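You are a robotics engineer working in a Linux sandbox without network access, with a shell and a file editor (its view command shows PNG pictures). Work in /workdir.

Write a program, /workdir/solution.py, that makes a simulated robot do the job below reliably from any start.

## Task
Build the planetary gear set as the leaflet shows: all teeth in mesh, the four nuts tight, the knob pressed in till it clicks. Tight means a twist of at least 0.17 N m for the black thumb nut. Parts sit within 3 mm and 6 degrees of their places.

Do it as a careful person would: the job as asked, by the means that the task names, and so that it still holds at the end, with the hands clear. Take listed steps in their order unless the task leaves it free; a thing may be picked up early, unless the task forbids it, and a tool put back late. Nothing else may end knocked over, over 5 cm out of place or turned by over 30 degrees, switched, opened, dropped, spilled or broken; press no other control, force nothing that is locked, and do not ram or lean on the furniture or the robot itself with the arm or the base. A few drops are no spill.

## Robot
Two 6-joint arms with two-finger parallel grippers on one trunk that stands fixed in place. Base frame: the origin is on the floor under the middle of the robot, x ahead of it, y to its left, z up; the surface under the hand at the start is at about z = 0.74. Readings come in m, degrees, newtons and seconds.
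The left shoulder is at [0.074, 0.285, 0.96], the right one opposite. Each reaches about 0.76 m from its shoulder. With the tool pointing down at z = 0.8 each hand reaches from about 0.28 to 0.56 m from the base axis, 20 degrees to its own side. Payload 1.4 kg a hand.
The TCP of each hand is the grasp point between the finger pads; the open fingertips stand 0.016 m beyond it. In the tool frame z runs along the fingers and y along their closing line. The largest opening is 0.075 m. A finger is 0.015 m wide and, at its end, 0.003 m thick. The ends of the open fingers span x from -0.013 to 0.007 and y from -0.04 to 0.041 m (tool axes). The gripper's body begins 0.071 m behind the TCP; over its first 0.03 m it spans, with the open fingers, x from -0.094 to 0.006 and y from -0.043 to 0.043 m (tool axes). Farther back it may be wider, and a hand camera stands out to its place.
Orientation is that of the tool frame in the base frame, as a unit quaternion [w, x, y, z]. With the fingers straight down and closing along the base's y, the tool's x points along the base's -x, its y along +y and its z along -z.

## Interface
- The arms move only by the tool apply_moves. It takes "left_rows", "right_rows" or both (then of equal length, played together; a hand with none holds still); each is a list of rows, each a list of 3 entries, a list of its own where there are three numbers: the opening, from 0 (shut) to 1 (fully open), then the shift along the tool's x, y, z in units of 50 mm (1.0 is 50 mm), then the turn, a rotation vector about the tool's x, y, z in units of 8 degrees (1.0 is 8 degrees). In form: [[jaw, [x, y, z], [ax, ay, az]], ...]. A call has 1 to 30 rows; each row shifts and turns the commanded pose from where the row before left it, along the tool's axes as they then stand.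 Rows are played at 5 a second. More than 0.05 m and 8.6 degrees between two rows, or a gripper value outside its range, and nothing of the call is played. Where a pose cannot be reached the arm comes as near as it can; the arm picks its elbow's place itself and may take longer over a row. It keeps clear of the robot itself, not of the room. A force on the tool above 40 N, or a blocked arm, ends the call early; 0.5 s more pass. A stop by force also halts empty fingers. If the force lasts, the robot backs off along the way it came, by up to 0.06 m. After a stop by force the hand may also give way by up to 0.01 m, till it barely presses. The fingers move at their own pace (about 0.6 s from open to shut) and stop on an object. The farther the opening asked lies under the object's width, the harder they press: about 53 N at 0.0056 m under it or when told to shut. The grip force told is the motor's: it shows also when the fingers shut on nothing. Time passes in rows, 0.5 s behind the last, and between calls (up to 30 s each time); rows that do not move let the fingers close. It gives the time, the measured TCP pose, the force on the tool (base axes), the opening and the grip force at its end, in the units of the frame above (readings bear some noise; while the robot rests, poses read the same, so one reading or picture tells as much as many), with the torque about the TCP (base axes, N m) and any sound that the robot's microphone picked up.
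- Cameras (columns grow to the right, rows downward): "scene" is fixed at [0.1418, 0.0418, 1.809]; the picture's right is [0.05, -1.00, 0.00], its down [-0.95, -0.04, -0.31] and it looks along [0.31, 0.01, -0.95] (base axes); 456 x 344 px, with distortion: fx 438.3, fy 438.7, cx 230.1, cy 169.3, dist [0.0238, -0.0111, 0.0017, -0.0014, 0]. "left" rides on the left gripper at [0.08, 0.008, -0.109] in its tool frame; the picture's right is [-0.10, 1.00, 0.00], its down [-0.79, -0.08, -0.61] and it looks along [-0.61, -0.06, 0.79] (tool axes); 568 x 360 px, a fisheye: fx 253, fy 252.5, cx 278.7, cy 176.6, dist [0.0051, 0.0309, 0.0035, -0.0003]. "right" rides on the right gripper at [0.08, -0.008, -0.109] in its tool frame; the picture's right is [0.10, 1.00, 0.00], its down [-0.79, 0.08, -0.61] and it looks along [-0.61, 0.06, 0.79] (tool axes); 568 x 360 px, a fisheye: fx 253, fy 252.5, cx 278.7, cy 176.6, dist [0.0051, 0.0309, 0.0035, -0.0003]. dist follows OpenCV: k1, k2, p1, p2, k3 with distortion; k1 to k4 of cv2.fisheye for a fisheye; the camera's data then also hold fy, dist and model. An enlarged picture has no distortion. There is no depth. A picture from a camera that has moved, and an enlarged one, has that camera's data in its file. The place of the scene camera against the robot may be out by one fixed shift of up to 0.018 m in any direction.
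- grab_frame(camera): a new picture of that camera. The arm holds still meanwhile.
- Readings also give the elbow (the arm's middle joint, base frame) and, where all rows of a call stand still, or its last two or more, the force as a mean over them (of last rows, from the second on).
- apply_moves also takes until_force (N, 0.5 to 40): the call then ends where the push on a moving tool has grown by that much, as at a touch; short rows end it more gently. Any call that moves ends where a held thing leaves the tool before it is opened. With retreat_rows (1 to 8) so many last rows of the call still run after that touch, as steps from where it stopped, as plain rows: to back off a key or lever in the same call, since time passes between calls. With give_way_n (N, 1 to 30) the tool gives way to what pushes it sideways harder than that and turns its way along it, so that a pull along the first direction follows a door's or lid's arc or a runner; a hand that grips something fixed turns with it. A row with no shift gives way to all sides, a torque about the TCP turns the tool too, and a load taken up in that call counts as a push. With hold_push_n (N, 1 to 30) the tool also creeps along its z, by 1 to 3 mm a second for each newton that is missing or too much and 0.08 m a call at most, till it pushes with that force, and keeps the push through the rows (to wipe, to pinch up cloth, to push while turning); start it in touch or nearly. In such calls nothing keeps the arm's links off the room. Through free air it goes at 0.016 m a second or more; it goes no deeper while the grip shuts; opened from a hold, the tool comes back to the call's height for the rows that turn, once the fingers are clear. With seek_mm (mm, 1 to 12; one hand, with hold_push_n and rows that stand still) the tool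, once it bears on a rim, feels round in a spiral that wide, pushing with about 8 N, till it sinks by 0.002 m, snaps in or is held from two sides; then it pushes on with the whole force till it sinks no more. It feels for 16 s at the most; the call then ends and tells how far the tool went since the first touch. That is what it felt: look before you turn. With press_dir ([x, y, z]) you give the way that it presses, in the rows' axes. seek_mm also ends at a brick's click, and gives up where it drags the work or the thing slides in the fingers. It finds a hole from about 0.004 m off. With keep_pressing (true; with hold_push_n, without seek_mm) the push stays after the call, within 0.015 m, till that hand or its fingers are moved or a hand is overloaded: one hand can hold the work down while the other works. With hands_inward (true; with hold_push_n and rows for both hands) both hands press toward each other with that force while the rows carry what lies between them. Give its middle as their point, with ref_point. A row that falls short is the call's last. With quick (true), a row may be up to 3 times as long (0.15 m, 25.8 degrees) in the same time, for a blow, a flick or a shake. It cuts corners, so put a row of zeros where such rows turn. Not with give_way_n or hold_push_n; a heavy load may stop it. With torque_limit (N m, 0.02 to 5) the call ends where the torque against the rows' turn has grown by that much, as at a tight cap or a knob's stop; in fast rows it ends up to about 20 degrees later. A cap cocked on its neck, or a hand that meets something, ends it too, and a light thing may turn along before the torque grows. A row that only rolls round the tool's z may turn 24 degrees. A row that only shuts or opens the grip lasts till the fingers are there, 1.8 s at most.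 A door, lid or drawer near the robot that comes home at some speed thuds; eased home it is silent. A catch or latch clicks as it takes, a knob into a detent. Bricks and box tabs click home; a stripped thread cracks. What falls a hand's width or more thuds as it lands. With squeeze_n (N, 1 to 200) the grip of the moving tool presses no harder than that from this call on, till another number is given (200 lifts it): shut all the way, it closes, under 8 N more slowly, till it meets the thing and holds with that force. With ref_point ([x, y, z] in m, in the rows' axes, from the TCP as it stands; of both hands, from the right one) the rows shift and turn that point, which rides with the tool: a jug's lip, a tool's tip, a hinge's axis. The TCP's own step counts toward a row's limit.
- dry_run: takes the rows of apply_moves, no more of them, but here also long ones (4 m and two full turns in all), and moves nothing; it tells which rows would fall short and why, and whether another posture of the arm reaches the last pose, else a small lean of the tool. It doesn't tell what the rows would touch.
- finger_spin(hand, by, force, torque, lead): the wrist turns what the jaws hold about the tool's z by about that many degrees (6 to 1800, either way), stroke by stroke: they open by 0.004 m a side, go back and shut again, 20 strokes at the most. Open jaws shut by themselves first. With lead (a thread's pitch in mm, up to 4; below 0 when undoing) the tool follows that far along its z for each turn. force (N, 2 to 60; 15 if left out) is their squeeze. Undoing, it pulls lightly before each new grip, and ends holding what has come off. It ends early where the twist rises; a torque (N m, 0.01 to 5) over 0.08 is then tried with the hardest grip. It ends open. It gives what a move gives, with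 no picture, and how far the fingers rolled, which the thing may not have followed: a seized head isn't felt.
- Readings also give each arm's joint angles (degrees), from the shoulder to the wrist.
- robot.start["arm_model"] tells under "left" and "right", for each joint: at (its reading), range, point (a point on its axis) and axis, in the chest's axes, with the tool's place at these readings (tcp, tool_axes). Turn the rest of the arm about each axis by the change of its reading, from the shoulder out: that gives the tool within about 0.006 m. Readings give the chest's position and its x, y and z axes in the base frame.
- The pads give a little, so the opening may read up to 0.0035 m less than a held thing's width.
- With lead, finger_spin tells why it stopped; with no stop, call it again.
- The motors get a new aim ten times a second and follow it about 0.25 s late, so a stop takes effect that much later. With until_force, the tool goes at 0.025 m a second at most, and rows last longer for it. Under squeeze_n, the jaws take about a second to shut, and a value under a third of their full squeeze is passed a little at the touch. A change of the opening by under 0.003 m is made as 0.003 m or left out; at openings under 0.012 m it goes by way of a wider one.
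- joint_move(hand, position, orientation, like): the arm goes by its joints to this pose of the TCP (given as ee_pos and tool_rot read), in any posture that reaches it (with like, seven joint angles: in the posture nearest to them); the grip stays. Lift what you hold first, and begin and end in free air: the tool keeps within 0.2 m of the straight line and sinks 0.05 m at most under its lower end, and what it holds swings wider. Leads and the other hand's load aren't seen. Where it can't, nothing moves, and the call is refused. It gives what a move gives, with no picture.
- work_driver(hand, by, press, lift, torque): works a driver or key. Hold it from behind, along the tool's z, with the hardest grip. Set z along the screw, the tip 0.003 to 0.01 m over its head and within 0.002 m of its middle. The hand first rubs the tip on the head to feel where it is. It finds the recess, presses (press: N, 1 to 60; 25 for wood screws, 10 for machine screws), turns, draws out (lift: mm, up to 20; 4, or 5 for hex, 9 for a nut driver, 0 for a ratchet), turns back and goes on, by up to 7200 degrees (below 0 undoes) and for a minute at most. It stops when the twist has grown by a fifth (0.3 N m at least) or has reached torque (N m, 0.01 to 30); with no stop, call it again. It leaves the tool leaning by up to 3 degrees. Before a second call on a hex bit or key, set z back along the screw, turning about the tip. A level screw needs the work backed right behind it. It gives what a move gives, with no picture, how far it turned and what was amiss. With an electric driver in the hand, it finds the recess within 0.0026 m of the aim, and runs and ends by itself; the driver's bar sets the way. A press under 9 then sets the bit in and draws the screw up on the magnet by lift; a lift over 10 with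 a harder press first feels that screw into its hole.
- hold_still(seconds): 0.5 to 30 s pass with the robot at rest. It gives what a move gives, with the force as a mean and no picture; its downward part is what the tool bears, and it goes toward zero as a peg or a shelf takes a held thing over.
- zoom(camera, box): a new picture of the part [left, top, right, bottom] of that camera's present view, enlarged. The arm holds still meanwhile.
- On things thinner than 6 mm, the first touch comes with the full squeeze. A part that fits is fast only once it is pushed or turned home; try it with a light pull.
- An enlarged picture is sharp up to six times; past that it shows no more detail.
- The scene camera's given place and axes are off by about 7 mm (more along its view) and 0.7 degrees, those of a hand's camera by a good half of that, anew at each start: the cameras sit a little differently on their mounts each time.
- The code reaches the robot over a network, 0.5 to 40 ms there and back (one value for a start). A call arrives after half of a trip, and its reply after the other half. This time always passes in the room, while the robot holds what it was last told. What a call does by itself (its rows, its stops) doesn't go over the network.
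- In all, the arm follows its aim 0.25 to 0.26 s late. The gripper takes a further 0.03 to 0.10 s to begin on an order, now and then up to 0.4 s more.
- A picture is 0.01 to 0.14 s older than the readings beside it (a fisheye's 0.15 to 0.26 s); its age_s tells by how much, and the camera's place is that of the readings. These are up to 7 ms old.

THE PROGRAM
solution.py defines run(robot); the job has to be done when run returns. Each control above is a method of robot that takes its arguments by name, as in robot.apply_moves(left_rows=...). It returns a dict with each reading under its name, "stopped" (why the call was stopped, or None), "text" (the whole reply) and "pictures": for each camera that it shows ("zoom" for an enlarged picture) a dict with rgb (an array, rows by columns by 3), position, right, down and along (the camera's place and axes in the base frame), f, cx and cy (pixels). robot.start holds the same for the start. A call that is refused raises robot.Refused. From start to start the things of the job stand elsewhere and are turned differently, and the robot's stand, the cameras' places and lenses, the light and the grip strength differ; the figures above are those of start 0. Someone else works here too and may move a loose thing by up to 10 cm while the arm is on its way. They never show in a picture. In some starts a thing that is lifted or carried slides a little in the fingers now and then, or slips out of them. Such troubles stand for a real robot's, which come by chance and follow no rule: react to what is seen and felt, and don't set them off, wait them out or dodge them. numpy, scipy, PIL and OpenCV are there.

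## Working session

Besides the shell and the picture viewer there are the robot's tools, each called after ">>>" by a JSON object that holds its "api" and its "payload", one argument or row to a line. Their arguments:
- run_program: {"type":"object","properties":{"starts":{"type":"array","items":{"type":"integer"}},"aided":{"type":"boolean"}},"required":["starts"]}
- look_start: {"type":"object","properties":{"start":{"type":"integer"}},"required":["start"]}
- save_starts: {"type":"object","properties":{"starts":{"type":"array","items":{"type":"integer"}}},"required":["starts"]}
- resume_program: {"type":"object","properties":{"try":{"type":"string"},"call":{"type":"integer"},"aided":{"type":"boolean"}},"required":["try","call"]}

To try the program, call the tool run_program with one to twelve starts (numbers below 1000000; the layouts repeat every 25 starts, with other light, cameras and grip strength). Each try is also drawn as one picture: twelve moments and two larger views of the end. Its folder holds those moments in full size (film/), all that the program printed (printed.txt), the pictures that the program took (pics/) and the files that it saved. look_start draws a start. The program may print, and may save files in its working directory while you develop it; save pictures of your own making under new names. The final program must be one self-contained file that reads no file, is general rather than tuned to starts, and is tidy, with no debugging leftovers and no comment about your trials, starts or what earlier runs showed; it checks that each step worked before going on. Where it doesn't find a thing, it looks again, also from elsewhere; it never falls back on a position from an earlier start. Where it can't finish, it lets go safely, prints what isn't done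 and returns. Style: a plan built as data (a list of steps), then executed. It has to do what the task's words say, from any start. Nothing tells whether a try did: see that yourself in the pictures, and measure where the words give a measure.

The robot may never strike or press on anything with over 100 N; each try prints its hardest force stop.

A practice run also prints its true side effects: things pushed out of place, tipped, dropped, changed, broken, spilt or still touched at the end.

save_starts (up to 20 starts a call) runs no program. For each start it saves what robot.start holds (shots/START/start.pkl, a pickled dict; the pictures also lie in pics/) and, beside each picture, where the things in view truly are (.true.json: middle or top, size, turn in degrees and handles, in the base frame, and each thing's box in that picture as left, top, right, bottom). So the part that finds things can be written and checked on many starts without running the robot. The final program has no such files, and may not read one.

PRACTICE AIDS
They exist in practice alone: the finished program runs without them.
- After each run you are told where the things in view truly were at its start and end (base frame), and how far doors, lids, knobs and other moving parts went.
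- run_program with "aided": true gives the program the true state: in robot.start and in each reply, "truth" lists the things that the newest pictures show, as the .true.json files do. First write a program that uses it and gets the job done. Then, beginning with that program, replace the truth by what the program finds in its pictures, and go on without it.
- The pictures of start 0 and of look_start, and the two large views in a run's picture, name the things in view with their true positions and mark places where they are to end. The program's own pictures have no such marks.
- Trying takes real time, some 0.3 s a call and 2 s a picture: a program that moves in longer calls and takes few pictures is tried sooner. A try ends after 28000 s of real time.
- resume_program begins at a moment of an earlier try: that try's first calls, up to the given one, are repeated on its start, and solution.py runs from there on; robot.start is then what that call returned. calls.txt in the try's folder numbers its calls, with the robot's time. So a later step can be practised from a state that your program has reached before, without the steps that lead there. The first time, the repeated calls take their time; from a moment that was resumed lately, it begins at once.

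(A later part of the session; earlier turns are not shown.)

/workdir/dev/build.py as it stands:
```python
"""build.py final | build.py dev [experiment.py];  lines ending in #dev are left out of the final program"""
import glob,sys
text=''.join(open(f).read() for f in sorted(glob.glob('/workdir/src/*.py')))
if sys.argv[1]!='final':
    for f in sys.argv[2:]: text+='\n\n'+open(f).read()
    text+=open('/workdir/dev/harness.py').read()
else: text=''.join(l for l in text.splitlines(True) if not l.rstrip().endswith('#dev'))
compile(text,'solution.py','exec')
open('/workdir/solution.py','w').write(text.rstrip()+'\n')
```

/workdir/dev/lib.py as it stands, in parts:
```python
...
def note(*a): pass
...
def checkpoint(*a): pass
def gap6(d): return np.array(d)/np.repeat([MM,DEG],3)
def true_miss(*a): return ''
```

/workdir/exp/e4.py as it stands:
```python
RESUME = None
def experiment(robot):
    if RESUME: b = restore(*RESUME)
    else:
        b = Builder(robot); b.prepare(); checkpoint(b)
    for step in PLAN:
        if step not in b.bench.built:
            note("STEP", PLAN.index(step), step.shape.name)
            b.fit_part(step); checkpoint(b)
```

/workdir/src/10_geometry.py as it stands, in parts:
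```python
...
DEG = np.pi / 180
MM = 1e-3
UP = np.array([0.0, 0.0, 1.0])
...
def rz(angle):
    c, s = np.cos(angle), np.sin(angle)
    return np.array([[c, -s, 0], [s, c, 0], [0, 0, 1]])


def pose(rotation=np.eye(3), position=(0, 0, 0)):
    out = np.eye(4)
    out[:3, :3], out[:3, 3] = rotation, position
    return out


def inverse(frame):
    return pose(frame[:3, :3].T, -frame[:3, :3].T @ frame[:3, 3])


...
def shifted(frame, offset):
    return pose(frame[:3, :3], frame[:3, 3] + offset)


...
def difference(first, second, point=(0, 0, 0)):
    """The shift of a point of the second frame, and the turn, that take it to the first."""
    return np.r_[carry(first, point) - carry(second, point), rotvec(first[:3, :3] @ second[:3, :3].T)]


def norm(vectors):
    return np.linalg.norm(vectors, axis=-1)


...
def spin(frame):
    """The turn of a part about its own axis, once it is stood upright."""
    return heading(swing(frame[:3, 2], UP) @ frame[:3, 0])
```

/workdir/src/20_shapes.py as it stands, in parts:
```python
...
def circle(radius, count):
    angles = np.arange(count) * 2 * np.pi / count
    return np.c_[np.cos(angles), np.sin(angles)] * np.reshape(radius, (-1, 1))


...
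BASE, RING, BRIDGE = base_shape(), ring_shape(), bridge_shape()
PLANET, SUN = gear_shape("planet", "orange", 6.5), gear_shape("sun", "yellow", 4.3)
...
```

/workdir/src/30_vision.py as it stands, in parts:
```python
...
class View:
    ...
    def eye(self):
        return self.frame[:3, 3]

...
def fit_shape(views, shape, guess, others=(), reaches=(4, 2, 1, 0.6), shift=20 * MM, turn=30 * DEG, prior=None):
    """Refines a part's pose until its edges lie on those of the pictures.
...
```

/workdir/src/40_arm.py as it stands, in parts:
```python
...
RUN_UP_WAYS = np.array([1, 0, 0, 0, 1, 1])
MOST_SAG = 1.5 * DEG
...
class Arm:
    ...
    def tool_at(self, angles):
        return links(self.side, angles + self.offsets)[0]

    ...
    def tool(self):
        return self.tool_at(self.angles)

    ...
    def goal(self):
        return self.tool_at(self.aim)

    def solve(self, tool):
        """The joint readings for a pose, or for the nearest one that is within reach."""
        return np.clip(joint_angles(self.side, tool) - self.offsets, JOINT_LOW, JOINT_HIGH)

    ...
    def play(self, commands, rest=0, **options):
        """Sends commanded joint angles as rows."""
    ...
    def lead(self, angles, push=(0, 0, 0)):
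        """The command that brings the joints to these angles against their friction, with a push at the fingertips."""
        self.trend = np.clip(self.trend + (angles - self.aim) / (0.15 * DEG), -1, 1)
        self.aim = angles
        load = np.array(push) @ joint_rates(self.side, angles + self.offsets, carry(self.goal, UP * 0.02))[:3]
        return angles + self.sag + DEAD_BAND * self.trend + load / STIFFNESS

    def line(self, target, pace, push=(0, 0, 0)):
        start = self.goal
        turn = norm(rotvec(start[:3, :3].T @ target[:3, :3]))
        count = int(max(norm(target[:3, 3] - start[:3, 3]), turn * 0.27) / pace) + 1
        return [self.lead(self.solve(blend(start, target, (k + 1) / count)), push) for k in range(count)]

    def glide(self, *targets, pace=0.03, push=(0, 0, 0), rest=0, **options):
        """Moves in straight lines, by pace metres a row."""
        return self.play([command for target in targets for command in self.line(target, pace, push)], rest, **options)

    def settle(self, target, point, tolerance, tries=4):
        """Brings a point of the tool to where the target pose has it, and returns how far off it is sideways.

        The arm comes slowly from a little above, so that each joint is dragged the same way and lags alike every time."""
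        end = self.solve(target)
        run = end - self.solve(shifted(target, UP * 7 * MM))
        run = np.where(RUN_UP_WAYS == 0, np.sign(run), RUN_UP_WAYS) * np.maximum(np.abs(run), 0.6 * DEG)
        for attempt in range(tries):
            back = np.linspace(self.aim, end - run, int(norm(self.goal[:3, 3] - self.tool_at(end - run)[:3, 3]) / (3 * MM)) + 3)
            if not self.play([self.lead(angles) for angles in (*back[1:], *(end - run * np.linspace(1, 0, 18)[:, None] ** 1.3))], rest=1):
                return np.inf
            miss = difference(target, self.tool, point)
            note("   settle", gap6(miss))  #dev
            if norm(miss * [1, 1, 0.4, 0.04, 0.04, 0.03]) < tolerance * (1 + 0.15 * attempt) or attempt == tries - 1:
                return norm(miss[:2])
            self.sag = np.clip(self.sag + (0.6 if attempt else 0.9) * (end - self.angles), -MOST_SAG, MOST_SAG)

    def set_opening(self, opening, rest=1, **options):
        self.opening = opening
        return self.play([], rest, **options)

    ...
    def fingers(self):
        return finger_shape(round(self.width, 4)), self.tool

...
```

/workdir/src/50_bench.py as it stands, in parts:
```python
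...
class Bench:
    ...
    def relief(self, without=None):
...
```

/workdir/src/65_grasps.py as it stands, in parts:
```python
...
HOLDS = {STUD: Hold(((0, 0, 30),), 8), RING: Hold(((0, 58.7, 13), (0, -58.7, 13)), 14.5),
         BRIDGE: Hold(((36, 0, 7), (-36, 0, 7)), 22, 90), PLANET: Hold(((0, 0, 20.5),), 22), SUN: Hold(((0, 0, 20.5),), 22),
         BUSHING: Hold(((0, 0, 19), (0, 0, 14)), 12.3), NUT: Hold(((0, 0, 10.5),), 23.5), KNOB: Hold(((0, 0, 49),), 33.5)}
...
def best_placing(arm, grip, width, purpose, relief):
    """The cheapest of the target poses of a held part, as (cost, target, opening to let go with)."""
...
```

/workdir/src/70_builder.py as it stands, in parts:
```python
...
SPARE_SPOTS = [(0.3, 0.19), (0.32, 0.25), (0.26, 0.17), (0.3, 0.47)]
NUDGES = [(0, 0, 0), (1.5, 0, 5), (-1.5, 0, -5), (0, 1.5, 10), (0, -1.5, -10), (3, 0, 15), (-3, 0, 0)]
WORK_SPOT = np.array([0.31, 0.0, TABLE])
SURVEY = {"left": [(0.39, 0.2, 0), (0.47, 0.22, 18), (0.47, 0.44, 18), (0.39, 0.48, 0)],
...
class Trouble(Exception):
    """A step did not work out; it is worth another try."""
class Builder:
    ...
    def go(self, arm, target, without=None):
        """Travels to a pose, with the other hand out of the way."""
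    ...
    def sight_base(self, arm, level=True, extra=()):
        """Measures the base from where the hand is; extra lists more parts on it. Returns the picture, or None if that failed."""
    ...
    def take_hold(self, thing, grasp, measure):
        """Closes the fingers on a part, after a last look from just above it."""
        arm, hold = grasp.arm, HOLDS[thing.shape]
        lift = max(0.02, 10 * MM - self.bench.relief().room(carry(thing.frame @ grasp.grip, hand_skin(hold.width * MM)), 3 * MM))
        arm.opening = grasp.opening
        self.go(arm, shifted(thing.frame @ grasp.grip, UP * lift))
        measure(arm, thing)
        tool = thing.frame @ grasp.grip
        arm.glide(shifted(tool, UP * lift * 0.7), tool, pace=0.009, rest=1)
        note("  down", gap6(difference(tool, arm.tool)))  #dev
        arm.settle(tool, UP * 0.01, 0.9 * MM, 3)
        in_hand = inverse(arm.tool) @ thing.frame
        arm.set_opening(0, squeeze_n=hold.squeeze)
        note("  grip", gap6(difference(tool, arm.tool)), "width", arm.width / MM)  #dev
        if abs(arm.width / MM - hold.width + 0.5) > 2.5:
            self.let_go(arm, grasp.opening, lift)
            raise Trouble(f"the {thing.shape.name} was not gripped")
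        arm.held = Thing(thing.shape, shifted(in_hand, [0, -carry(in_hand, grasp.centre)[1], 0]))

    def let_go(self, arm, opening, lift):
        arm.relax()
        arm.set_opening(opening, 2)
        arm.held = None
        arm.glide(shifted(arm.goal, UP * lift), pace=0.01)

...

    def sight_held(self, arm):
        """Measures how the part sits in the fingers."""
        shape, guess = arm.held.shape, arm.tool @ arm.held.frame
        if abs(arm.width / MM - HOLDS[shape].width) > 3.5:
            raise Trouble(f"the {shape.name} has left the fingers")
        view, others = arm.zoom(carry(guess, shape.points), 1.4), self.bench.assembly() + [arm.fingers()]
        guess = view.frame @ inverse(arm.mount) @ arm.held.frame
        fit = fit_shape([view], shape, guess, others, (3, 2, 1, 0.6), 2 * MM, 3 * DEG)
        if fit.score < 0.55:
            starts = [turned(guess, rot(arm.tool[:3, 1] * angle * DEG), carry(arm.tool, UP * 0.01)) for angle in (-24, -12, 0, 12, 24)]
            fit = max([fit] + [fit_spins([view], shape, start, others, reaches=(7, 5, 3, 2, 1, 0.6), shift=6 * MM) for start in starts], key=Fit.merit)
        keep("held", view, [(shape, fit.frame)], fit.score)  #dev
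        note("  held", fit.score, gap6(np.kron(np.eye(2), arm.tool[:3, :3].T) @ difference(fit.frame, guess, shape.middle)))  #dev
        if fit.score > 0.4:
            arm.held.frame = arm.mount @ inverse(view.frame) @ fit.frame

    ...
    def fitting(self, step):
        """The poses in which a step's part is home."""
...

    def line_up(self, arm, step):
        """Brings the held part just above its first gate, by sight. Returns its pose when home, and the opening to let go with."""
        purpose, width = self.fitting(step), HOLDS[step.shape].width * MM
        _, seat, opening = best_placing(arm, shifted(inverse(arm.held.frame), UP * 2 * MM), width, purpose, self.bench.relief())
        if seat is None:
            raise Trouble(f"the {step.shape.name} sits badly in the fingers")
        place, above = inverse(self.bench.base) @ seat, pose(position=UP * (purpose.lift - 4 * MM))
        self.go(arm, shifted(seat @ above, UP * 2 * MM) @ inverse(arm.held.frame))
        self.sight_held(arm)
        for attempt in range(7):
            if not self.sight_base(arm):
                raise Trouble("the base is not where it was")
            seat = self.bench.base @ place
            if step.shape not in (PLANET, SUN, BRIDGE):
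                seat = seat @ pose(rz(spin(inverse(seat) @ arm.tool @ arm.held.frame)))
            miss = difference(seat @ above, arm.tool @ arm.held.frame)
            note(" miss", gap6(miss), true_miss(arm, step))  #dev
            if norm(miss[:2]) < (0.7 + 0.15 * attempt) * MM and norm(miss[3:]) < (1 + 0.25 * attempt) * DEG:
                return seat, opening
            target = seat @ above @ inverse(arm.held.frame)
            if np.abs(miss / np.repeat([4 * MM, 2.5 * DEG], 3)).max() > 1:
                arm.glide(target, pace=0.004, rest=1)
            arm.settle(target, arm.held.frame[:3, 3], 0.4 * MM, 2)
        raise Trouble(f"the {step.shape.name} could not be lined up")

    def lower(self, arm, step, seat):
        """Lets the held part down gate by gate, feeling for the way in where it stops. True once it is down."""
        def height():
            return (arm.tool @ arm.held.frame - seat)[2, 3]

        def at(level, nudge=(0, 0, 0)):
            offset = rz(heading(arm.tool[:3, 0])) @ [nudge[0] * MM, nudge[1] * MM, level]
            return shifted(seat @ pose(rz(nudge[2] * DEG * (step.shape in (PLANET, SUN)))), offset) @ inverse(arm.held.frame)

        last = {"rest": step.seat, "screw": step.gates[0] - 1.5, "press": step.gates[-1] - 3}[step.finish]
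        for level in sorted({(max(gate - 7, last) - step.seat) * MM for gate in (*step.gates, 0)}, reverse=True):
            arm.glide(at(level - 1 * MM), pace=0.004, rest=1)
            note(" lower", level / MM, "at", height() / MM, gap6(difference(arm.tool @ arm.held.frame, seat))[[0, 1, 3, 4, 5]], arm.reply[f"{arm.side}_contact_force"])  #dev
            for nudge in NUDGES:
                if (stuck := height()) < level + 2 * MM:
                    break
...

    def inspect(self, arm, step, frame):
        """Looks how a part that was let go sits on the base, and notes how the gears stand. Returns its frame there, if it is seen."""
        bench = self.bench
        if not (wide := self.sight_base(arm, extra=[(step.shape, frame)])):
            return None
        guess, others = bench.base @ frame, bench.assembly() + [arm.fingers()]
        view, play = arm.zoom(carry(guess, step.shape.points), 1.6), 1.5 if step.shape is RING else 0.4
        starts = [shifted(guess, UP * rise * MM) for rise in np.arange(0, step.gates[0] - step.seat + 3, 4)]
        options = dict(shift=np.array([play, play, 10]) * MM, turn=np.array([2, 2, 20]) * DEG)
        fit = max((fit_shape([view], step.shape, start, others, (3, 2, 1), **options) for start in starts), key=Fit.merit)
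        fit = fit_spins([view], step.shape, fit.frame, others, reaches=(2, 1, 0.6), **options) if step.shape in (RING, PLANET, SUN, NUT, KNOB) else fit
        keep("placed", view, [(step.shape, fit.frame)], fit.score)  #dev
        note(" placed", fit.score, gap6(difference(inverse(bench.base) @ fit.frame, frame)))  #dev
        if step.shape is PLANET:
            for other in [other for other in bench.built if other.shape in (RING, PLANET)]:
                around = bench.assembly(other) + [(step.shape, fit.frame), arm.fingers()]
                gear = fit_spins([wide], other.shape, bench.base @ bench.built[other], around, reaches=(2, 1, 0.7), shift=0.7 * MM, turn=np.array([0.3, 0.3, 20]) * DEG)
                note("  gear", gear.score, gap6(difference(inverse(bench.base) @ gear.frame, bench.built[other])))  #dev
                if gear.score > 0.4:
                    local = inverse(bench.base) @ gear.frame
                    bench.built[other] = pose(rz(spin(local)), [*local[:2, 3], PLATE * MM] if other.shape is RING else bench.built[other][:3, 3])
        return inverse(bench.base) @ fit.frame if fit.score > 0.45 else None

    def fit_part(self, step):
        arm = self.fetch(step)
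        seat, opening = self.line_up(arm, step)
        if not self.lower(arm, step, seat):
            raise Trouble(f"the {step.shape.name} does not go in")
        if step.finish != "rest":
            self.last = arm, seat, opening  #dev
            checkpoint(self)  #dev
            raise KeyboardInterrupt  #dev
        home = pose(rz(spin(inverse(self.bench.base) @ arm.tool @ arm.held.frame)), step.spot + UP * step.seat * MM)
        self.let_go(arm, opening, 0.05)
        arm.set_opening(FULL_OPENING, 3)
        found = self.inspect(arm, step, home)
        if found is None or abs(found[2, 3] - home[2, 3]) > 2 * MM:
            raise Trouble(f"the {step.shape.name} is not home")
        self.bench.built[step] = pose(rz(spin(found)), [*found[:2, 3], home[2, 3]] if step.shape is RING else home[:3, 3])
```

```bash
cd /workdir && cat src/30_vision.py
```

```text
# ---------------------------------------------------------------- pictures and model fitting

CHROMA = {"blue": (0.15, 0.28, 0.57), "orange": (0.62, 0.27, 0.11), "yellow": (0.54, 0.42, 0.04),
          "brass": (0.48, 0.36, 0.16), "green": (0.21, 0.52, 0.27), "red": (0.68, 0.17, 0.15),
          "sky": (0.264, 0.337, 0.399)}
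RIVALS = {"red": ("orange",), "orange": ("red", "brass"), "brass": ("orange",)}
MOST_TILT = {RING: 30 * DEG, BRIDGE: 30 * DEG, BUSHING: 90 * DEG, PLANET: np.pi, SUN: np.pi, NUT: np.pi, KNOB: np.pi}
SPOT_RADII = {RING: (55, 64, 75), BRIDGE: (0, 24, 54), PLANET: (0, 16, 30), SUN: (0, 16, 30), KNOB: (0, 14, 55),
              NUT: (0, 12, 20), BUSHING: (0, 6, 22)}


def likeness(rgb, colour):
    """0 to 1: how much of a part's colour there is in each pixel, whatever its brightness."""
    total = rgb.sum(-1, keepdims=True)
    chroma = (rgb - total / 3) / (total + 12)
    wanted = np.array(CHROMA[colour], np.float32) - np.float32(1 / 3)
    along = chroma @ (wanted / (wanted @ wanted))
    across = norm(chroma - along[..., None] * wanted) / norm(wanted)
    return np.clip(along, 0, 1) * np.exp(-(across / (0.1 + 0.25 * np.clip(along, 0, 2))) ** 2)


class View:
    """A picture with its lens and its camera's pose."""

    def __init__(self, picture, frame, gains=1.0, angles=None):
        self.rgb, self.frame, self.angles = (picture["rgb"] * gains).astype(np.float32), frame, angles
        self.focal = np.array([picture["f"], picture.get("fy", picture["f"])])
        self.centre = np.array([picture["cx"], picture["cy"]])
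        self.bend = np.array(picture["dist"]) if picture.get("model") == "fisheye" else None
        self.blurs = {}
        self.number = picture.get("number")  #dev

    @property
    def eye(self):
        return self.frame[:3, 3]

    def stretch(self, angle):
        return angle * (1 + np.polyval(np.r_[self.bend[::-1], 0], angle ** 2))

    def project(self, points):
        local = (np.asarray(points) - self.eye) @ self.frame[:3, :3]
        if self.bend is None:
            return self.centre + self.focal * local[..., :2] / np.maximum(local[..., 2:], 1e-4)
        radius = norm(local[..., :2])[..., None] + 1e-12
        angle = np.minimum(np.arctan2(radius, local[..., 2:]), 1.6)
        return self.centre + self.focal * local[..., :2] / radius * self.stretch(angle)

    def rays(self, pixels):
        plane = (np.asarray(pixels, float) - self.centre) / self.focal
        radius = norm(plane)[..., None] + 1e-12
        angles = np.linspace(0, 1.6, 400)
        angle = np.arctan(radius) if self.bend is None else np.interp(radius, self.stretch(angles), angles)
        return np.concatenate([plane / radius * np.sin(angle), np.cos(angle)], -1) @ self.frame[:3, :3].T

    def on_level(self, pixels, height):
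        rays = self.rays(pixels)
        return self.eye + rays * ((height - self.eye[2]) / np.minimum(rays[..., 2:], -0.02))

    def covers(self, pixels, margin=2):
        return ((pixels >= margin) & (pixels < np.array(self.rgb.shape[1::-1]) - 1 - margin)).all(-1)

    def sample(self, pixels, blur):
        if blur not in self.blurs:
            self.blurs[blur] = cv2.GaussianBlur(self.rgb, (0, 0), blur)
        grid = np.asarray(pixels, np.float32)
        return cv2.remap(self.blurs[blur], grid[..., 0], grid[..., 1], cv2.INTER_LINEAR, borderMode=cv2.BORDER_REPLICATE)


def first_hits(eye, rays, things):
    """The distance along each ray to the nearest of the things, and the colour there."""
    distance, colour = np.full(len(rays), np.inf), np.full(len(rays), "none", "U8")
    for shape, frame in things:
        local_eye, local_rays = carry(inverse(frame), eye), rays @ frame[:3, :3]
        for piece in shape.pieces:
            found = piece.hit(local_eye, local_rays)
            colour[found < distance] = piece.colour
            distance = np.minimum(distance, found)
    return distance, colour


def visible_edges(view, shape, frame, others, limit=1400):
    """Edge points of a model that the camera sees, with their direction and the colours on both sides."""
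    members, found = [(shape, np.eye(4)), *shape.riders], []
    for member, place in members:
        eye = carry(inverse(frame @ place), view.eye)
        for piece in filter(lambda piece: piece.edges, member.pieces):
            points, tangents, first, second, lengths = piece.edges
            sight = unit(points - eye)
            a, b = (first * sight).sum(1) < 0, (second * sight).sum(1) < 0
            outline = a != b
            keep = outline | (a & b & ((first * second).sum(1) < 0.8))
            side = np.cross(tangents[keep], sight[keep])
            outward = unit(side) * np.where(((first + second)[keep] * side).sum(1) < 0, -1, 1)[:, None]
            found.append((carry(place, points[keep]), outward @ place[:3, :3].T, outline[keep], lengths[keep] * norm(side),
                          np.full(keep.sum(), piece.colour, "U8")))
    points, outward, outline, lengths, colour = (np.concatenate(column) for column in zip(*found))
    some, limit = np.flatnonzero(view.covers(view.project(carry(frame, points)), 4)), limit + 150 * len(shape.riders)
    if len(some) > limit:
        some = some[np.linspace(0, len(some) - 1, limit).astype(int)]
    sight = carry(frame, points[some] + outward[some] * outline[some, None] * 0.4 * MM) - view.eye
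    distance, behind = first_hits(view.eye, unit(sight), [(member, frame @ place) for member, place in members] + list(others))
    seen = distance > norm(sight) - 1.2 * MM
    behind = np.where(outline[some], behind, colour[some])[seen]
    some = some[seen]
    return points[some], outward[some], lengths[some], colour[some], behind


class Profiles:
    """The picture's edge strength across each visible model edge."""

    def __init__(self, view, shape, frame, others, reach):
        self.view = view
        self.points, outward, lengths, colour, behind = visible_edges(view, shape, frame, others)
        self.count = len(self.points)
        if self.count < 5:
            return
        self.pixels = view.project(carry(frame, self.points))
        across = view.project(carry(frame, self.points + outward * 0.1 * MM)) - self.pixels
        self.normals, self.scale = unit(across), norm(across) / (0.1 * MM)
        self.step = max(0.75, round(max(reach, 1.6 * MM) * np.median(self.scale) / 14 * 2) / 2)
        self.offsets = np.arange(-18, 19) * self.step
        line = self.pixels[:, None] + self.normals[:, None] * self.offsets[:, None]
        aside = self.normals[:, None, ::-1] * [1, -1] * 2 * self.step
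        lines = [view.sample(line + k * aside, max(0.8, self.step * 0.8)) for k in (-1, 0, 1)]
        rgb = sum(lines) / 3
        self.slope = norm(np.roll(rgb, -1, 1) - np.roll(rgb, 1, 1))
        inner, outer = np.roll(rgb, 3, 1), np.roll(rgb, -3, 1)
        level = (inner + outer).mean(-1) / 2 + 20
        strength = np.sqrt(np.clip((self.slope - 0.7 * norm(lines[0] - lines[2])) / level, 0, 1))
        self.sure = (colour != behind) & np.isin(colour, [*CHROMA, "black", "dark", "slate"])
        for name in set(colour[self.sure]):
            rows = self.sure & (colour == name)
            if name == "black":
                drop = np.log((outer[rows].mean(-1) + 8) / (inner[rows].mean(-1) + 8)) / 0.6
                drop *= np.clip(2 * (rgb[rows].mean(-1).min(1, keepdims=True) + 12) / (inner[rows].mean(-1) + 12) - 0.5, 0, 1)
            elif name == "slate":
                drop = np.maximum(0.6, np.log((outer[rows].mean(-1) + 8) / (inner[rows].mean(-1) + 8)) / 0.1)
                drop *= np.clip(2 - 7 * np.ptp(inner[rows], axis=-1) / (inner[rows].max(-1) + 25), 0, 1)
            elif name == "dark":
                drop = np.log((outer[rows].mean(-1) + 8) / (inner[rows].mean(-1) + 8)) / 0.3
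            else:
                drop = (likeness(inner[rows], name) - likeness(outer[rows], name)) / 0.5
            strength[rows] *= np.clip(drop, 0, 1)
        peak = (self.slope >= np.roll(self.slope, 1, 1)) & (self.slope > np.roll(self.slope, -1, 1))
        peak[:, :3] = peak[:, -3:] = False
        self.strength = strength * peak * view.covers(line)
        before, after = np.roll(self.slope, 1, 1), np.roll(self.slope, -1, 1)
        self.places = self.offsets + self.step * 0.5 * (after - before) / np.maximum(2 * self.slope - before - after, 1e-6)
        self.weights = lengths / lengths.mean() * np.where(self.sure, 1.0, 0.4 if reach < 2.5 * MM else 0.03)

    def match(self, frame, width):
        """Each point's distance in pixels to the likeliest picture edge, and that edge's strength."""
        moved = ((self.view.project(carry(frame, self.points)) - self.pixels) * self.normals).sum(1)
        gaps = self.places - moved[:, None]
        votes = self.strength * np.exp(-0.5 * (gaps / np.maximum(width * self.scale, 0.8)[:, None]) ** 2)
        best = np.arange(self.count), votes.argmax(1)
        return gaps[best], np.minimum(votes[best] / 0.35, 1)

    def jacobian(self, frame, pivot):
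        world = carry(frame, self.points)
        here = self.view.project(world)
        slope = np.stack([((self.view.project(world + axis * 1e-5) - here) * self.normals).sum(1) / 1e-5 for axis in np.eye(3)], 1)
        return np.hstack([slope, np.cross(world - pivot, slope)])


@dataclass
class Fit:
    frame: np.ndarray
    score: float = 0.0
    seen: float = 0.0
    information: np.ndarray = field(default_factory=lambda: np.zeros((6, 6)))

    def merit(self):
        return self.score


def fit_shape(views, shape, guess, others=(), reaches=(4, 2, 1, 0.6), shift=20 * MM, turn=30 * DEG, prior=None):
    """Refines a part's pose until its edges lie on those of the pictures.

    reaches: how far, in mm, each pass looks for edges. shift and turn: how far the pose may stray from
    the prior, for all axes or for each. The score is the share of the outline that was matched.
    """
    prior = guess if prior is None else prior
    stiffness = np.r_[np.ones(3) / shift, np.ones(3) / turn] ** 2
    fit = Fit(guess)
    for reach in reaches:
        sets = [Profiles(view, shape, fit.frame, others, reach * MM) for view in views]
        sets = [edges for edges in sets if edges.count >= 5]
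        if not sets:
            return Fit(fit.frame)
        for width in reach * MM * np.array([0.6, 0.45, 0.3, 0.2]):
            pivot = carry(fit.frame, shape.middle)
            stray = np.r_[pivot - carry(prior, shape.middle), rotvec(fit.frame[:3, :3] @ prior[:3, :3].T)]
            fit.information, pull = np.zeros((6, 6)), -stiffness * stray
            for edges in sets:
                gaps, votes = edges.match(fit.frame, width)
                jacobian = edges.jacobian(fit.frame, pivot)
                weights = edges.weights * votes / (8 * np.maximum(width * edges.scale, 0.8) ** 2)
                fit.information += jacobian.T @ (jacobian * weights[:, None])
                pull += jacobian.T @ (weights * gaps)
            step = np.linalg.solve(fit.information + np.diag(stiffness), pull)
            fit.frame = shifted(turned(fit.frame, rot(step[3:]), pivot), step[:3])
    votes = np.concatenate([edges.match(fit.frame, 0.2 * MM)[1] for edges in sets])
    weights = np.concatenate([edges.weights * np.where(edges.sure, 1.0, 0.25) for edges in sets])
    fit.score, fit.seen = float(votes @ weights / weights.sum()), float(weights.sum())
    return fit


def fit_spins(views, shape, guess, others=(), **options):
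    """The best fit out of guesses that are spread over the part's turn about its axis."""
    count = int(np.ceil(shape.period * shape.radius / min(9 * MM, shape.period * shape.radius / 3 + 1e-9))) or 1
    guesses = [guess @ pose(rz(shape.period * k / count)) for k in range(count)]
    fits = [fit_shape(views, shape, frame, others, **options) for frame in guesses]
    return max(fits, key=Fit.merit)


def attitudes(shape, most_tilt):
    """Turns of a part that cover, coarsely, all the ways it can lie."""
    spins = np.arange(0, shape.period or 1, {BRIDGE: 10, PLANET: 10, SUN: 10, NUT: 18}.get(shape, 90) * DEG)
    return [rz(way) @ ry(slant) @ rz(turn - way) for slant in np.arange(0, most_tilt + 1e-6, 15 * DEG)
            for way in np.linspace(0, 2 * np.pi, int(20 * np.sin(slant)) + 1, False) for turn in spins]


def search_shape(view, shape, near, floor, most_tilt):
    """Poses, best first, in which a part that rests on the floor has its edges on those of the picture."""
    cell = max(0.5 * MM, shape.size / 70)
    shrink, reach = norm(near - view.eye) / view.focal[0] / cell, int((0.016 + shape.size / 8) / cell)
    rgb = cv2.resize(view.rgb, None, fx=shrink, fy=shrink, interpolation=cv2.INTER_AREA)

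    def directions(image, faint, power):
        """The way in which the image falls off, as a complex number; squared, it has no sign."""
        slope = -(cv2.Sobel(np.float32(image), -1, 1, 0) + 1j * cv2.Sobel(np.float32(image), -1, 0, 1))
        way = (slope / (np.abs(slope) + 1e-9)) ** power * np.abs(slope) / (np.abs(slope) + faint)
        return np.pad(cv2.GaussianBlur(np.dstack([way.real, way.imag]), (0, 0), 1), ((300, 300), (300, 300), (0, 0)))

    light = np.log(rgb.mean(-1) + 8)
    fields = {piece.colour: directions(likeness(rgb, piece.colour) if piece.colour in CHROMA else -light, 0.6, 1) for piece in shape.pieces}
    fields["any"], found = directions(light, 0.25, 2), []
    for rotation in attitudes(shape, most_tilt):
        middle = view.on_level(view.project(near), floor - ((shape.points - shape.middle) @ rotation[2]).min())
        frame = pose(rotation, middle - rotation @ shape.middle)
        points, outward, lengths, colour, behind = visible_edges(view, shape, frame, (), 400)
        if len(points) < 20:
            continue
        pixels = view.project(carry(frame, points))
        ways = unit(view.project(carry(frame, points + outward * 0.1 * MM)) - pixels) @ [1, 1j]
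        cells = ((pixels + 0.5) * shrink).astype(int)
        (left, top), (right, bottom), votes, total = cells.min(0), cells.max(0) + 1, 0, 0
        for name, picture in fields.items():
            marks = ways ** 2 * lengths * 0.5 if name == "any" else ways * lengths * ((colour == name) & (behind != name))
            stamp = np.zeros((bottom - top, right - left, 2), np.float32)
            np.add.at(stamp, (cells[:, 1] - top, cells[:, 0] - left), np.c_[marks.real, marks.imag])
            window = picture[300 + top - reach:300 + bottom + reach, 300 + left - reach:300 + right + reach]
            votes, total = votes + cv2.matchTemplate(window, stamp, cv2.TM_CCORR), total + np.abs(marks).sum()
        move = np.array(np.unravel_index(votes.argmax(), votes.shape)[::-1]) - reach
        found.append((votes.max() / total ** 0.6, shifted(frame, view.on_level(view.project(middle) + move / shrink, middle[2]) - middle)))
    return [frame for _, frame in sorted(found, key=lambda entry: -entry[0])]


def resting(shape, frame, floor):
    return shifted(frame, UP * (floor - carry(frame, shape.points)[:, 2].min()))


def recognise(view, shape, near, floor, others, upright):
    """Fits, best first, of a part that lies about there: only standing, or in any way."""
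    starts = []
    for frame in search_shape(view, shape, near, floor, 0 if upright else MOST_TILT[shape]):
        if len(starts) < 6 and all(angle_between(frame[:3, 2], other[:3, 2]) > 22 * DEG for other in starts):
            starts.append(frame)
    fits = []
    for start in starts:
        fit = fit_spins([view], shape, start, others, reaches=(3, 2, 1.2), shift=np.array([8, 8, 4]) * MM, turn=(3 if upright else 12) * DEG)
        fits.append(fit_shape([view], shape, fit.frame, others, (1.5, 1, 0.6), np.array([8, 8, 4]) * MM, 12 * DEG, resting(shape, fit.frame, floor)))
    return sorted(fits, key=Fit.merit, reverse=True)


def white_balance(view):
    """Gains that make the grey table in a picture neutral."""
    rgb = view.rgb[20:140, 150:420].reshape(-1, 3) + 1
    return 1 / np.median(rgb / rgb.mean(1, keepdims=True), axis=0)


class Plan:
    """A wide picture redrawn as seen from above, for things of about the given height."""
    STEP = 1.25 * MM

    def __init__(self, view, height, fingers):
        span = np.arange(-0.3, 0.3, self.STEP)
        middle = view.eye + unit(view.frame[:3, 2] * [1, 1, 0]) * 0.12
        self.points = np.stack(np.broadcast_arrays(middle[0] + span[:, None], middle[1] + span, height), -1)
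        pixels = view.project(self.points).astype(np.float32)
        hidden = np.zeros(view.rgb.shape[:2], np.uint8)
        hidden[280:] = 1
        for piece in fingers[0].pieces:
            outline = view.project(carry(fingers[1], piece.mesh.reshape(-1, 3)))
            cv2.fillConvexPoly(hidden, cv2.convexHull(outline.astype(np.int32)), 1)
        hidden = cv2.remap(cv2.dilate(hidden, np.ones((9, 9))), pixels[..., 0], pixels[..., 1], cv2.INTER_NEAREST)
        self.view, self.rgb = view, view.sample(pixels, 0.7)
        self.tint = np.ptp(self.rgb, axis=-1) / (self.rgb.max(-1) + 25)
        steep = -unit(self.points - view.eye)[..., 2] > 0.5
        self.valid = view.covers(pixels) & (hidden == 0) & steep & (norm(pixels - view.centre) < 270)

    def disc(self, radius):
        size = 2 * int(radius / self.STEP) + 1
        return cv2.getStructuringElement(cv2.MORPH_ELLIPSE, (size, size))

    def darkness(self, radius):
        """How much darker than their surroundings the things narrower than twice the radius are."""
        light = np.log(self.rgb.max(-1) + 10)
        return cv2.morphologyEx(light, cv2.MORPH_BLACKHAT, self.disc(radius)) * self.valid

    def share(self, marks, inner, outer):
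        """For each cell, the mean of the marks in the band between two radii around it."""
        size = int(outer / self.STEP) + 1
        radius = np.hypot(*np.mgrid[-size:size + 1, -size:size + 1]) * self.STEP
        stamp = ((radius >= inner) & (radius <= outer)).astype(np.float32)
        return cv2.filter2D(np.float32(marks), -1, stamp / stamp.sum(), borderType=cv2.BORDER_CONSTANT)

    def rim(self):
        """How plainly the likeliest black rim shows, and its middle."""
        lines = np.clip(self.darkness(7 * MM), 0, 0.7) * (likeness(self.rgb, "blue") < 0.2)
        votes = np.max([self.share(lines, radius - 2.5 * MM, radius + 2.5 * MM) for radius in np.array([65, 69, 73]) * MM], 0)
        return float(votes.max()), self.points[np.unravel_index(votes.argmax(), votes.shape)]

    def dark_discs(self):
        """For each cell, how much darker a disc the size of a nut is than nearly all sides around it."""
        light = cv2.GaussianBlur(np.log(self.rgb.max(-1) + 10), (0, 0), 1)
        steps = np.round(circle(1 / self.STEP, 16)[:, None] * np.array([[8], [15], [18]]) * MM).astype(int)
        inside, near, far = np.moveaxis([[np.roll(light, step, (0, 1)) for step in ray] for ray in steps], 1, 0)
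        contrast = np.sort(np.maximum(near, far) - np.maximum(inside, inside.mean(0)), 0)[2:9].mean(0)
        return np.clip(contrast / 0.6, 0, 1) * self.share(self.tint < 0.2, 0, 0.01) ** 2 * (self.share(self.valid, 0, 0.016) > 0.9)

    def spots(self, shape):
        """Where parts of this kind seem to lie on the grey table, as (votes, point)."""
        inner, outer, around = np.array(SPOT_RADII[shape]) * MM
        if shape is NUT:
            votes = self.share(self.dark_discs(), 0, 2 * MM)
        else:
            rivals = [likeness(self.rgb, other) for other in RIVALS.get(shape.colour, ())]
            own = likeness(self.rgb, shape.colour)
            marks = np.clip(2 * own - 0.4, 0, 1) * self.valid * np.all([own > rival for rival in rivals], 0)
            votes = self.share(marks, inner, outer) - 2 * self.share(marks, around, around + 5 * MM)
        votes *= self.share((self.tint < 0.16) | ~self.valid, around, around + 0.02) > 0.5
        peaks = (votes > 0.25) & (votes == cv2.dilate(votes, np.ones((2 * int(outer / self.STEP) + 5,) * 2)))
        return list(zip(votes[peaks], self.points[peaks]))

    def shows(self, point):
        cell = np.round((point - self.points[0, 0])[:2] / self.STEP).astype(int)
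        return bool((cell > 8).all() and (cell < len(self.valid) - 8).all() and self.valid[cell[0] - 8:cell[0] + 8, cell[1] - 8:cell[1] + 8].all())

    def bin_cells(self):
        """The points of the plan that the light blue bin covers."""
        marks = cv2.morphologyEx(np.uint8((likeness(self.rgb, "sky") > 0.45) & (likeness(self.rgb, "blue") < 0.45) & self.valid),
                                 cv2.MORPH_OPEN, self.disc(4 * MM))
        _, labels, stats, _ = cv2.connectedComponentsWithStats(marks)
        large = np.isin(labels, np.flatnonzero(stats[1:, 4] * self.STEP ** 2 > 0.04 ** 2) + 1)
        if large.any():
            return cv2.fillConvexPoly(np.zeros_like(marks), cv2.convexHull(np.int32(np.argwhere(large)[:, ::-1])), 1) > 0
        return large


def landmarks(views):
    """Points in the room that two of the pictures agree on."""
    sift, features, points = cv2.SIFT_create(), [], [np.zeros((0, 3))]
    for view in views:
        keys, looks = sift.detectAndCompute(np.uint8(np.clip(view.rgb.mean(-1), 0, 255)), None)
        if len(keys) > 10:
            features.append((view.eye, view.rays([key.pt for key in keys]), looks))
    for (eye, rays, looks), (other_eye, other_rays, other_looks) in combinations(features, 2):
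        pairs = [(a.queryIdx, a.trainIdx) for a, b in cv2.BFMatcher().knnMatch(looks, other_looks, 2) if a.distance < 0.75 * b.distance]
        first, second = rays[[a for a, _ in pairs]], other_rays[[b for _, b in pairs]]
        across = np.cross(first, second)
        depth = (np.cross(other_eye - eye, second) * across).sum(1) / (norm(across) ** 2 + 1e-12)
        good = (np.abs(unit(across) @ (other_eye - eye)) < 5 * MM) & (norm(across) > 0.2) & (depth > 0.1)
        points.append((eye + first * depth[:, None])[good])
    return np.vstack(points)
```

```bash
cd /workdir && sed -n 196,222p src/70_builder.py; ls runs; cat runs/017_start0/notes.txt | tail -60 | cut -c1-150
```

```text
    def measure(self, arm, thing):
        """Fits a loose part in an enlarged picture from where the hand is. True if it is there."""
        shape, others = thing.shape, self.bench.assembly() + arm.in_view()
        for _ in range(2):
            view = arm.zoom(thing.middle + AXES * (shape.size / 2 + (5 if thing.measured else 16) * MM), 1.0)
            if view is None:
                return False
            fits = [fit_shape([view], shape, thing.frame, others, (5, 3, 2, 1, 0.6), 6 * MM, 5 * DEG)] if thing.measured else []
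            for upright in (True, False):
                if not fits or max(fits, key=Fit.merit).score < 0.58 or (shape is BUSHING and not thing.measured):
                    fits += recognise(view, shape, thing.middle, TABLE + 3 * MM, others, upright)
            fit = max(fits, key=Fit.merit, default=Fit(thing.frame))
            keep(shape.name, view, [(shape, fit.frame)], fit.score)  #dev
            note("  seen", shape.name, fit.score, "tilt", tilt(fit.frame) / DEG, carry(fit.frame, shape.middle) / MM, "moved", (carry(fit.frame, shape.middle) - thing.middle) / MM)  #dev
            if fit.score < 0.48:
                return False
            moved = norm(carry(fit.frame, shape.middle) - thing.middle)
            thing.frame, thing.measured = fit.frame, True
            if tilt(fit.frame) < (5 if shape is BUSHING else 2.5) * DEG:
                thing.frame = turned(fit.frame, swing(fit.frame[:3, 2], UP), thing.middle)
            if moved < 0.014:
                break
        return True

    def examine(self, thing):
        """Takes a close look at a loose part. If it is not there, forgets it and notes what is around instead."""
002_start1
004_start0
005_start0
006_start0
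007_start0
007_start15
008_start0
009_start0
009_start1
009_start2
009_start3
010_start0
010_start1
010_start10
010_start13
010_start16
010_start18
010_start5
011_start0
012_start0
013_start0
014_start1
014_start10
014_start13
014_start16
014_start3
014_start5
015_start0
015_start2
016_start0
016_start2
017_start0
017_start2
018_start2
018_start7
019_start2
020_start2
021_start0
021_start2
022_start0
022_start2
259  lower 38.00 at 35.68 [-0.3 -0.7 0.1 0.2 0.1] [-0.1, -0.5, 0.7]
260  lower 19.00 at 16.97 [-0.1 -0.3 -0.0 0.3 0.1] [0.7, -0.1, 0.0]
261  lower 9.00 at 7.22 [-0.6 -0.9 0.0 0.2 0.0] [0.4, 0.3, 0.5]
262  lower 0.00 at 0.28 [-0.1 -0.3 0.1 0.2 0.0] [-0.8, -0.7, 3.6]
267   base 0.66 [-0.7 -0.1 1.1 0.1 0.0 0.1]
268  placed 0.69 [0.7 0.0 0.7 0.0 0.0 -0.1]
268   gear 0.63 [-0.7 -0.8 1.4 -0.0 -0.2 9.6]
268 CHECKPOINT 6 built ri(-1,-1,z14) bu(-0,0,z14) pl(-2,-1,z14) bu(-1,-0,z14) bu(-0,-0,z14) bu(-1,-1,z14)
268 STEP 6 planet
270   seen planet 0.86 tilt 0.83 [561.0 -374.7 756.7] moved [6.7 0.3 -0.3]
270  grasp right fit lean 0.00 in part 0.00 open 38.00
272   seen planet 0.83 tilt 0.46 [561.2 -375.1 756.5] moved [0.2 -0.4 -0.2]
273   down [-0.6 1.4 2.4 0.3 0.2 0.1]
277   grip [1.5 -0.3 -0.6 -0.7 -0.0 0.1] width 20.20
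280   held 0.83 [-0.6 -0.1 -0.3 0.2 -0.5 -0.9]
281   base 0.74 [0.7 -1.5 -0.0 0.0 0.3 -0.1]
281  miss [3.3 -2.5 0.5 -0.3 0.5 -1.0] TRUE [2.8 -2.5] foot 61 tilt 1
284   base 0.75 [-1.4 0.5 -0.2 0.0 0.4 0.2]
284  miss [-1.1 0.7 1.2 -0.1 0.6 0.3] TRUE [-1.2 0.5] foot 60 tilt 1
287   base 0.79 [0.5 0.5 -0.1 -0.0 0.3 0.0]
287  miss [0.4 0.4 1.8 -0.6 0.0 -0.0] TRUE [-0.2 -0.5] foot 60 tilt 1
288  lower 38.00 at 34.57 [-1.0 -2.0 -0.3 0.1 0.0] [-0.2, 0.2, -0.1]
289  lower 19.00 at 16.61 [-0.7 -1.0 -0.1 -0.0 0.1] [0.1, 0.6, 0.8]
290  lower 9.00 at 8.71 [-0.2 -0.2 -0.1 -0.1 -0.0] [0.1, 1.1, 3.4]
291  lower 0.00 at 7.98 [-0.2 -0.1 -0.1 -0.1 -0.0] [1.0, 0.3, 7.5]
292   nudge (0, 0, 0) at 8.73 [-0.0 0.1 -0.0 -0.1 -0.0]
294   nudge (1.5, 0, 5) at 8.23 [-0.1 -0.4 0.3 -0.3 4.8]
296   nudge (-1.5, 0, -5) at 0.86 [0.8 -1.0 -0.3 0.3 -5.4]
302   base 0.75 [-0.1 -0.4 0.5 -0.1 0.3 -0.0]
303  placed 0.76 [-0.8 -0.8 0.8 -0.0 0.0 0.4]
303   gear 0.66 [-2.1 0.2 1.7 -0.0 -0.2 9.5]
303   gear 0.79 [0.0 -0.6 0.1 -0.0 -0.0 0.7]
303 CHECKPOINT 7 built ri(0,0,z14) bu(-0,0,z14) pl(-1,0,z14) bu(-1,-0,z14) bu(-0,-0,z14) bu(-1,-1,z14) pl(-1,0,z14)
303 STEP 7 planet
305   seen planet 0.84 tilt 0.58 [570.0 -226.7 756.6] moved [5.2 2.8 -0.4]
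305  grasp right fit lean 15.00 in part 15.00 open 38.00
307   seen planet 0.88 tilt 0.63 [569.5 -226.7 757.0] moved [-0.5 0.0 0.4]
308   down [1.8 1.2 -0.7 -0.0 -0.2 0.0]
310   grip [-0.9 -0.3 -0.3 -0.5 0.5 -0.0] width 20.20
313   held 0.84 [0.5 -0.1 0.6 0.6 0.2 1.9]
314   base 0.73 [0.6 0.2 -0.3 -0.2 0.0 -0.1]
314  miss [3.4 1.4 -1.2 0.2 -0.3 2.0] TRUE [2.5 -0.2] foot 63 tilt 0
317   base 0.74 [0.3 0.0 0.2 -0.2 -0.0 0.1]
317  miss [0.2 -0.5 1.9 -0.0 0.5 -0.1] TRUE [-0.5 -2.2] foot 60 tilt 0
318  lower 38.00 at 35.38 [-0.9 -1.8 -0.4 -0.0 -0.1] [-0.7, -0.3, 0.1]
319  lower 19.00 at 17.72 [-1.1 -1.7 -0.3 0.1 -0.1] [-0.1, 0.5, 0.0]
320  lower 9.00 at 6.82 [-0.9 -1.6 -0.3 0.2 -0.1] [-0.2, 0.6, 0.6]
321  lower 0.00 at 0.50 [-0.7 -1.5 -0.2 0.1 -0.1] [-0.8, 0.0, 3.3]
326   base 0.72 [-0.9 0.5 0.4 -0.2 0.1 0.1]
327  placed 0.79 [-0.2 -1.5 0.3 -0.0 -0.1 -0.2]
327   gear 0.71 [0.3 -1.4 0.9 0.2 -0.2 -0.3]
327   gear 0.76 [0.2 -1.0 -0.2 0.0 -0.0 -0.1]
327   gear 0.59 [-0.2 -0.8 -0.4 0.0 -0.0 -0.4]
327 CHECKPOINT 8 built ri(0,0,z14) bu(-0,0,z14) pl(-1,0,z14) bu(-1,-0,z14) pl(-1,-0,z14) bu(-1,-0,z14) bu(-1,-1,z14) pl(-1,0,z14)
327 STEP 8 planet
329   seen planet 0.85 tilt 0.70 [575.9 -302.7 757.0] moved [6.3 1.5 0.0]
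329  grasp right fit lean 0.00 in part 0.00 open 38.00
331   seen planet 0.88 tilt 0.26 [576.2 -303.2 757.2] moved [0.3 -0.6 0.2]
332   down [1.1 0.7 -0.3 0.2 -0.4 -0.0]
336   grip [-4.4 0.3 -5.4 0.0 0.7 0.0] width 20.70
```

```bash
cd /workdir && python - <<'EOF'
import re
p='src/40_arm.py'; s=open(p).read()
a=s.index("    def settle(self"); b=s.index("    def set_opening")
s=s[:a]+'''    def settle(self, target, point, tolerance, tries=3):
        """Brings a point of the tool to where the target pose has it, and returns by how much it is off.

        The arm comes slowly from a little above, so that each joint is dragged the same way and lags alike every time."""
        end = self.solve(target)
        run = end - self.solve(shifted(target, UP * 7 * MM))
        run = np.where(RUN_UP_WAYS == 0, np.sign(run), RUN_UP_WAYS) * np.maximum(np.abs(run), 0.6 * DEG)
        for attempt in range(tries + 1):
            miss = norm(difference(target, self.tool, point) * [1, 1, 0.5, 0.04, 0.04, 0.03])
            note("   settle", gap6(difference(target, self.tool, point)))  #dev
            if miss < tolerance * (1 + 0.2 * attempt) or attempt == tries:
                self.sag, self.aim = np.clip(self.sag + self.aim - end, -MOST_SAG, MOST_SAG), end
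                return miss
            if attempt:
                self.sag = np.clip(self.sag + 0.55 * (end - self.angles), -MOST_SAG, MOST_SAG)
            back = np.linspace(self.aim, end - run, int(norm(self.goal[:3, 3] - self.tool_at(end - run)[:3, 3]) / (3 * MM)) + 3)
            if not self.play([self.lead(angles) for angles in (*back[1:], *(end - run * np.linspace(1, 0, 16)[:, None] ** 1.3))], rest=1):
                return np.inf

'''+s[b:]
open(p,'w').write(s)

p='src/70_builder.py'; s=open(p).read()
s=s.replace('''NUDGES = [(0, 0, 0), (1.5, 0, 5), (-1.5, 0, -5), (0, 1.5, 10), (0, -1.5, -10), (3, 0, 15), (-3, 0, 0)]
''','''NUDGES = np.vstack([np.zeros((2, 2)), circle(1.9, 6)[[0, 3, 1, 4, 2, 5]]]) * MM
WIGGLES = {PLANET: (-4, 4, -9, 9, -15, 15), SUN: (-4, 4, -9, 9, -15, 15), BRIDGE: (-3, 3)}
''')
s=s.replace('''        arm.glide(shifted(tool, UP * lift * 0.7), tool, pace=0.009, rest=1)
        note("  down", gap6(difference(tool, arm.tool)))  #dev
        arm.settle(tool, UP * 0.01, 0.9 * MM, 3)
        in_hand = inverse(arm.tool) @ thing.frame
''','''        arm.play(arm.line(shifted(tool, UP * lift * 0.7), 0.005) + arm.line(tool, 0.002), 1)
        if arm.settle(tool, UP * 0.01, 1.5 * MM, 4) > 3 * MM:
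            self.let_go(arm, grasp.opening, lift)
            raise Trouble(f"the hand did not get to the {thing.shape.name}")
        in_hand = inverse(arm.tool) @ thing.frame
''')
s=s.replace('''        fit = fit_shape([view], shape, guess, others, (3, 2, 1, 0.6), 2 * MM, 3 * DEG)
        if fit.score < 0.55:
''','''        fit, free = (fit_shape([view], shape, guess, others, (3, 2, 1, 0.6), 2 * MM, np.array([play, play, 3]) * DEG) for play in (0.3, 4))
        note("  held tight", fit.score, "free", free.score, gap6(np.kron(np.eye(2), arm.tool[:3, :3].T) @ difference(free.frame, fit.frame)))  #dev
        if free.score > fit.score + 0.04:
            fit = free
        if fit.score < 0.55:
''')
a=s.index("    def line_up(self"); b=s.index("    def inspect(self")
s=s[:a]+'''    def line_up(self, arm, step):
        """Brings the held part just above its first gate, by sight. Returns its pose when home, and the opening to let go with."""
        purpose, width = self.fitting(step), HOLDS[step.shape].width * MM
        _, seat, opening = best_placing(arm, shifted(inverse(arm.held.frame), UP * 2 * MM), width, purpose, self.bench.relief())
        if seat is None:
            raise Trouble(f"the {step.shape.name} sits badly in the fingers")
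        place, above = inverse(self.bench.base) @ seat, pose(position=UP * (purpose.lift - 4 * MM))
        self.go(arm, shifted(seat @ above, UP * 4 * MM) @ inverse(arm.held.frame))
        self.sight_held(arm)
        for attempt in range(5):
            if not self.sight_base(arm):
                raise Trouble("the base is not where it was")
            seat = self.bench.base @ place
            if step.shape not in (PLANET, SUN, BRIDGE):
                seat = seat @ pose(rz(spin(inverse(seat) @ arm.tool @ arm.held.frame)))
            miss = difference(seat @ above, arm.tool @ arm.held.frame)
            note(" miss", gap6(miss), true_miss(arm, step))  #dev
            if norm(miss[:2]) < (1.3 + 0.3 * attempt) * MM and norm(miss[3:]) < (1.2 + 0.3 * attempt) * DEG:
                return seat, opening
            arm.settle(seat @ above @ inverse(arm.held.frame), arm.held.frame[:3, 3], 1 * MM)
        raise Trouble(f"the {step.shape.name} could not be lined up")

    def sink(self, arm, step, seat, level):
        """Lets the held part down to a height on the base, with a few newtons and small turns where it sticks. True if it got there."""
        def height():
            return (arm.tool @ arm.held.frame - seat)[2, 3] / MM + step.seat

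        turns, stride = [0, *WIGGLES.get(step.shape, ())], 24
        while turns:
            before = height()
            target = seat @ pose(rz(turns[0] * DEG), UP * (max(level - 3.5, before - stride) - step.seat) * MM)
            arm.glide(target @ inverse(arm.held.frame), pace=0.004 if turns[0] else 0.0013, rest=1)
            self.check_grip(arm)
            note("  sink", level, "turn", turns[0], "at", height(), gap6(difference(arm.tool @ arm.held.frame, seat))[[0, 1, 3, 4, 5]], arm.reply[f"{arm.side}_contact_force"])  #dev
            if height() < level:
                return True
            if height() > before - 3 or stride > 10:
                turns, stride = turns[1:], 10
        return False

    def lower(self, arm, step, seat):
        """Takes the held part through its gates, pecking around where it stops on one. True once it is down."""
        for gate in step.gates:
            for count, nudge in enumerate(NUDGES):
                aim = shifted(seat, [*nudge, 0])
                if count:
                    arm.settle(shifted(aim, UP * (gate + 3 - step.seat) * MM) @ inverse(arm.held.frame), arm.held.frame[:3, 3], 1 * MM, 2)
                if self.sink(arm, step, aim, max(gate - 4.5, step.seat + 1.2)):
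                    break
            else:
                return False
            seat = aim
        return step.finish != "rest" or self.sink(arm, step, seat, step.seat + 1.5)

'''+s[b:]
s=s.replace('''    def sight_held(self, arm):
        """Measures how the part sits in the fingers."""
        shape, guess = arm.held.shape, arm.tool @ arm.held.frame
        if abs(arm.width / MM - HOLDS[shape].width) > 3.5:
            raise Trouble(f"the {shape.name} has left the fingers")
''','''    def check_grip(self, arm):
        if arm.width / MM < HOLDS[arm.held.shape].width - 4:
            raise Trouble(f"the {arm.held.shape.name} has left the fingers")

    def sight_held(self, arm):
        """Measures how the part sits in the fingers."""
        self.check_grip(arm)
        shape, guess = arm.held.shape, arm.tool @ arm.held.frame
''')
s=s.replace('''        seat, opening = self.line_up(arm, step)
        if not self.lower(arm, step, seat):
            raise Trouble(f"the {step.shape.name} does not go in")
        if step.finish != "rest":
            self.last = arm, seat, opening  #dev
            checkpoint(self)  #dev
            raise KeyboardInterrupt  #dev
''','''        seat, opening = self.line_up(arm, step)
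        if step.finish != "rest":  #dev
            self.last = arm, seat, opening  #dev
            checkpoint(self)  #dev
            raise KeyboardInterrupt  #dev
        if not self.lower(arm, step, seat):
            raise Trouble(f"the {step.shape.name} does not go in")
''')
open(p,'w').write(s)
EOF
sed -i 's/^RESUME = .*/RESUME = ("017_start0", 327)/' exp/e4.py && python dev/build.py dev exp/e4.py; head -5 runs/017_start0/calls.txt; sed -n 325,330p runs/017_start0/calls.txt | cut -c1-200
```

```text
1 0.1 s grab_frame
2 0.1 s grab_frame
3 3.6 s apply_moves
4 5.5 s apply_moves
5 7.9 s apply_moves
325 481.2 s apply_moves
326 481.2 s zoom
327 481.4 s zoom
328 487.4 s apply_moves
329 487.4 s zoom
330 492.0 s apply_moves
```

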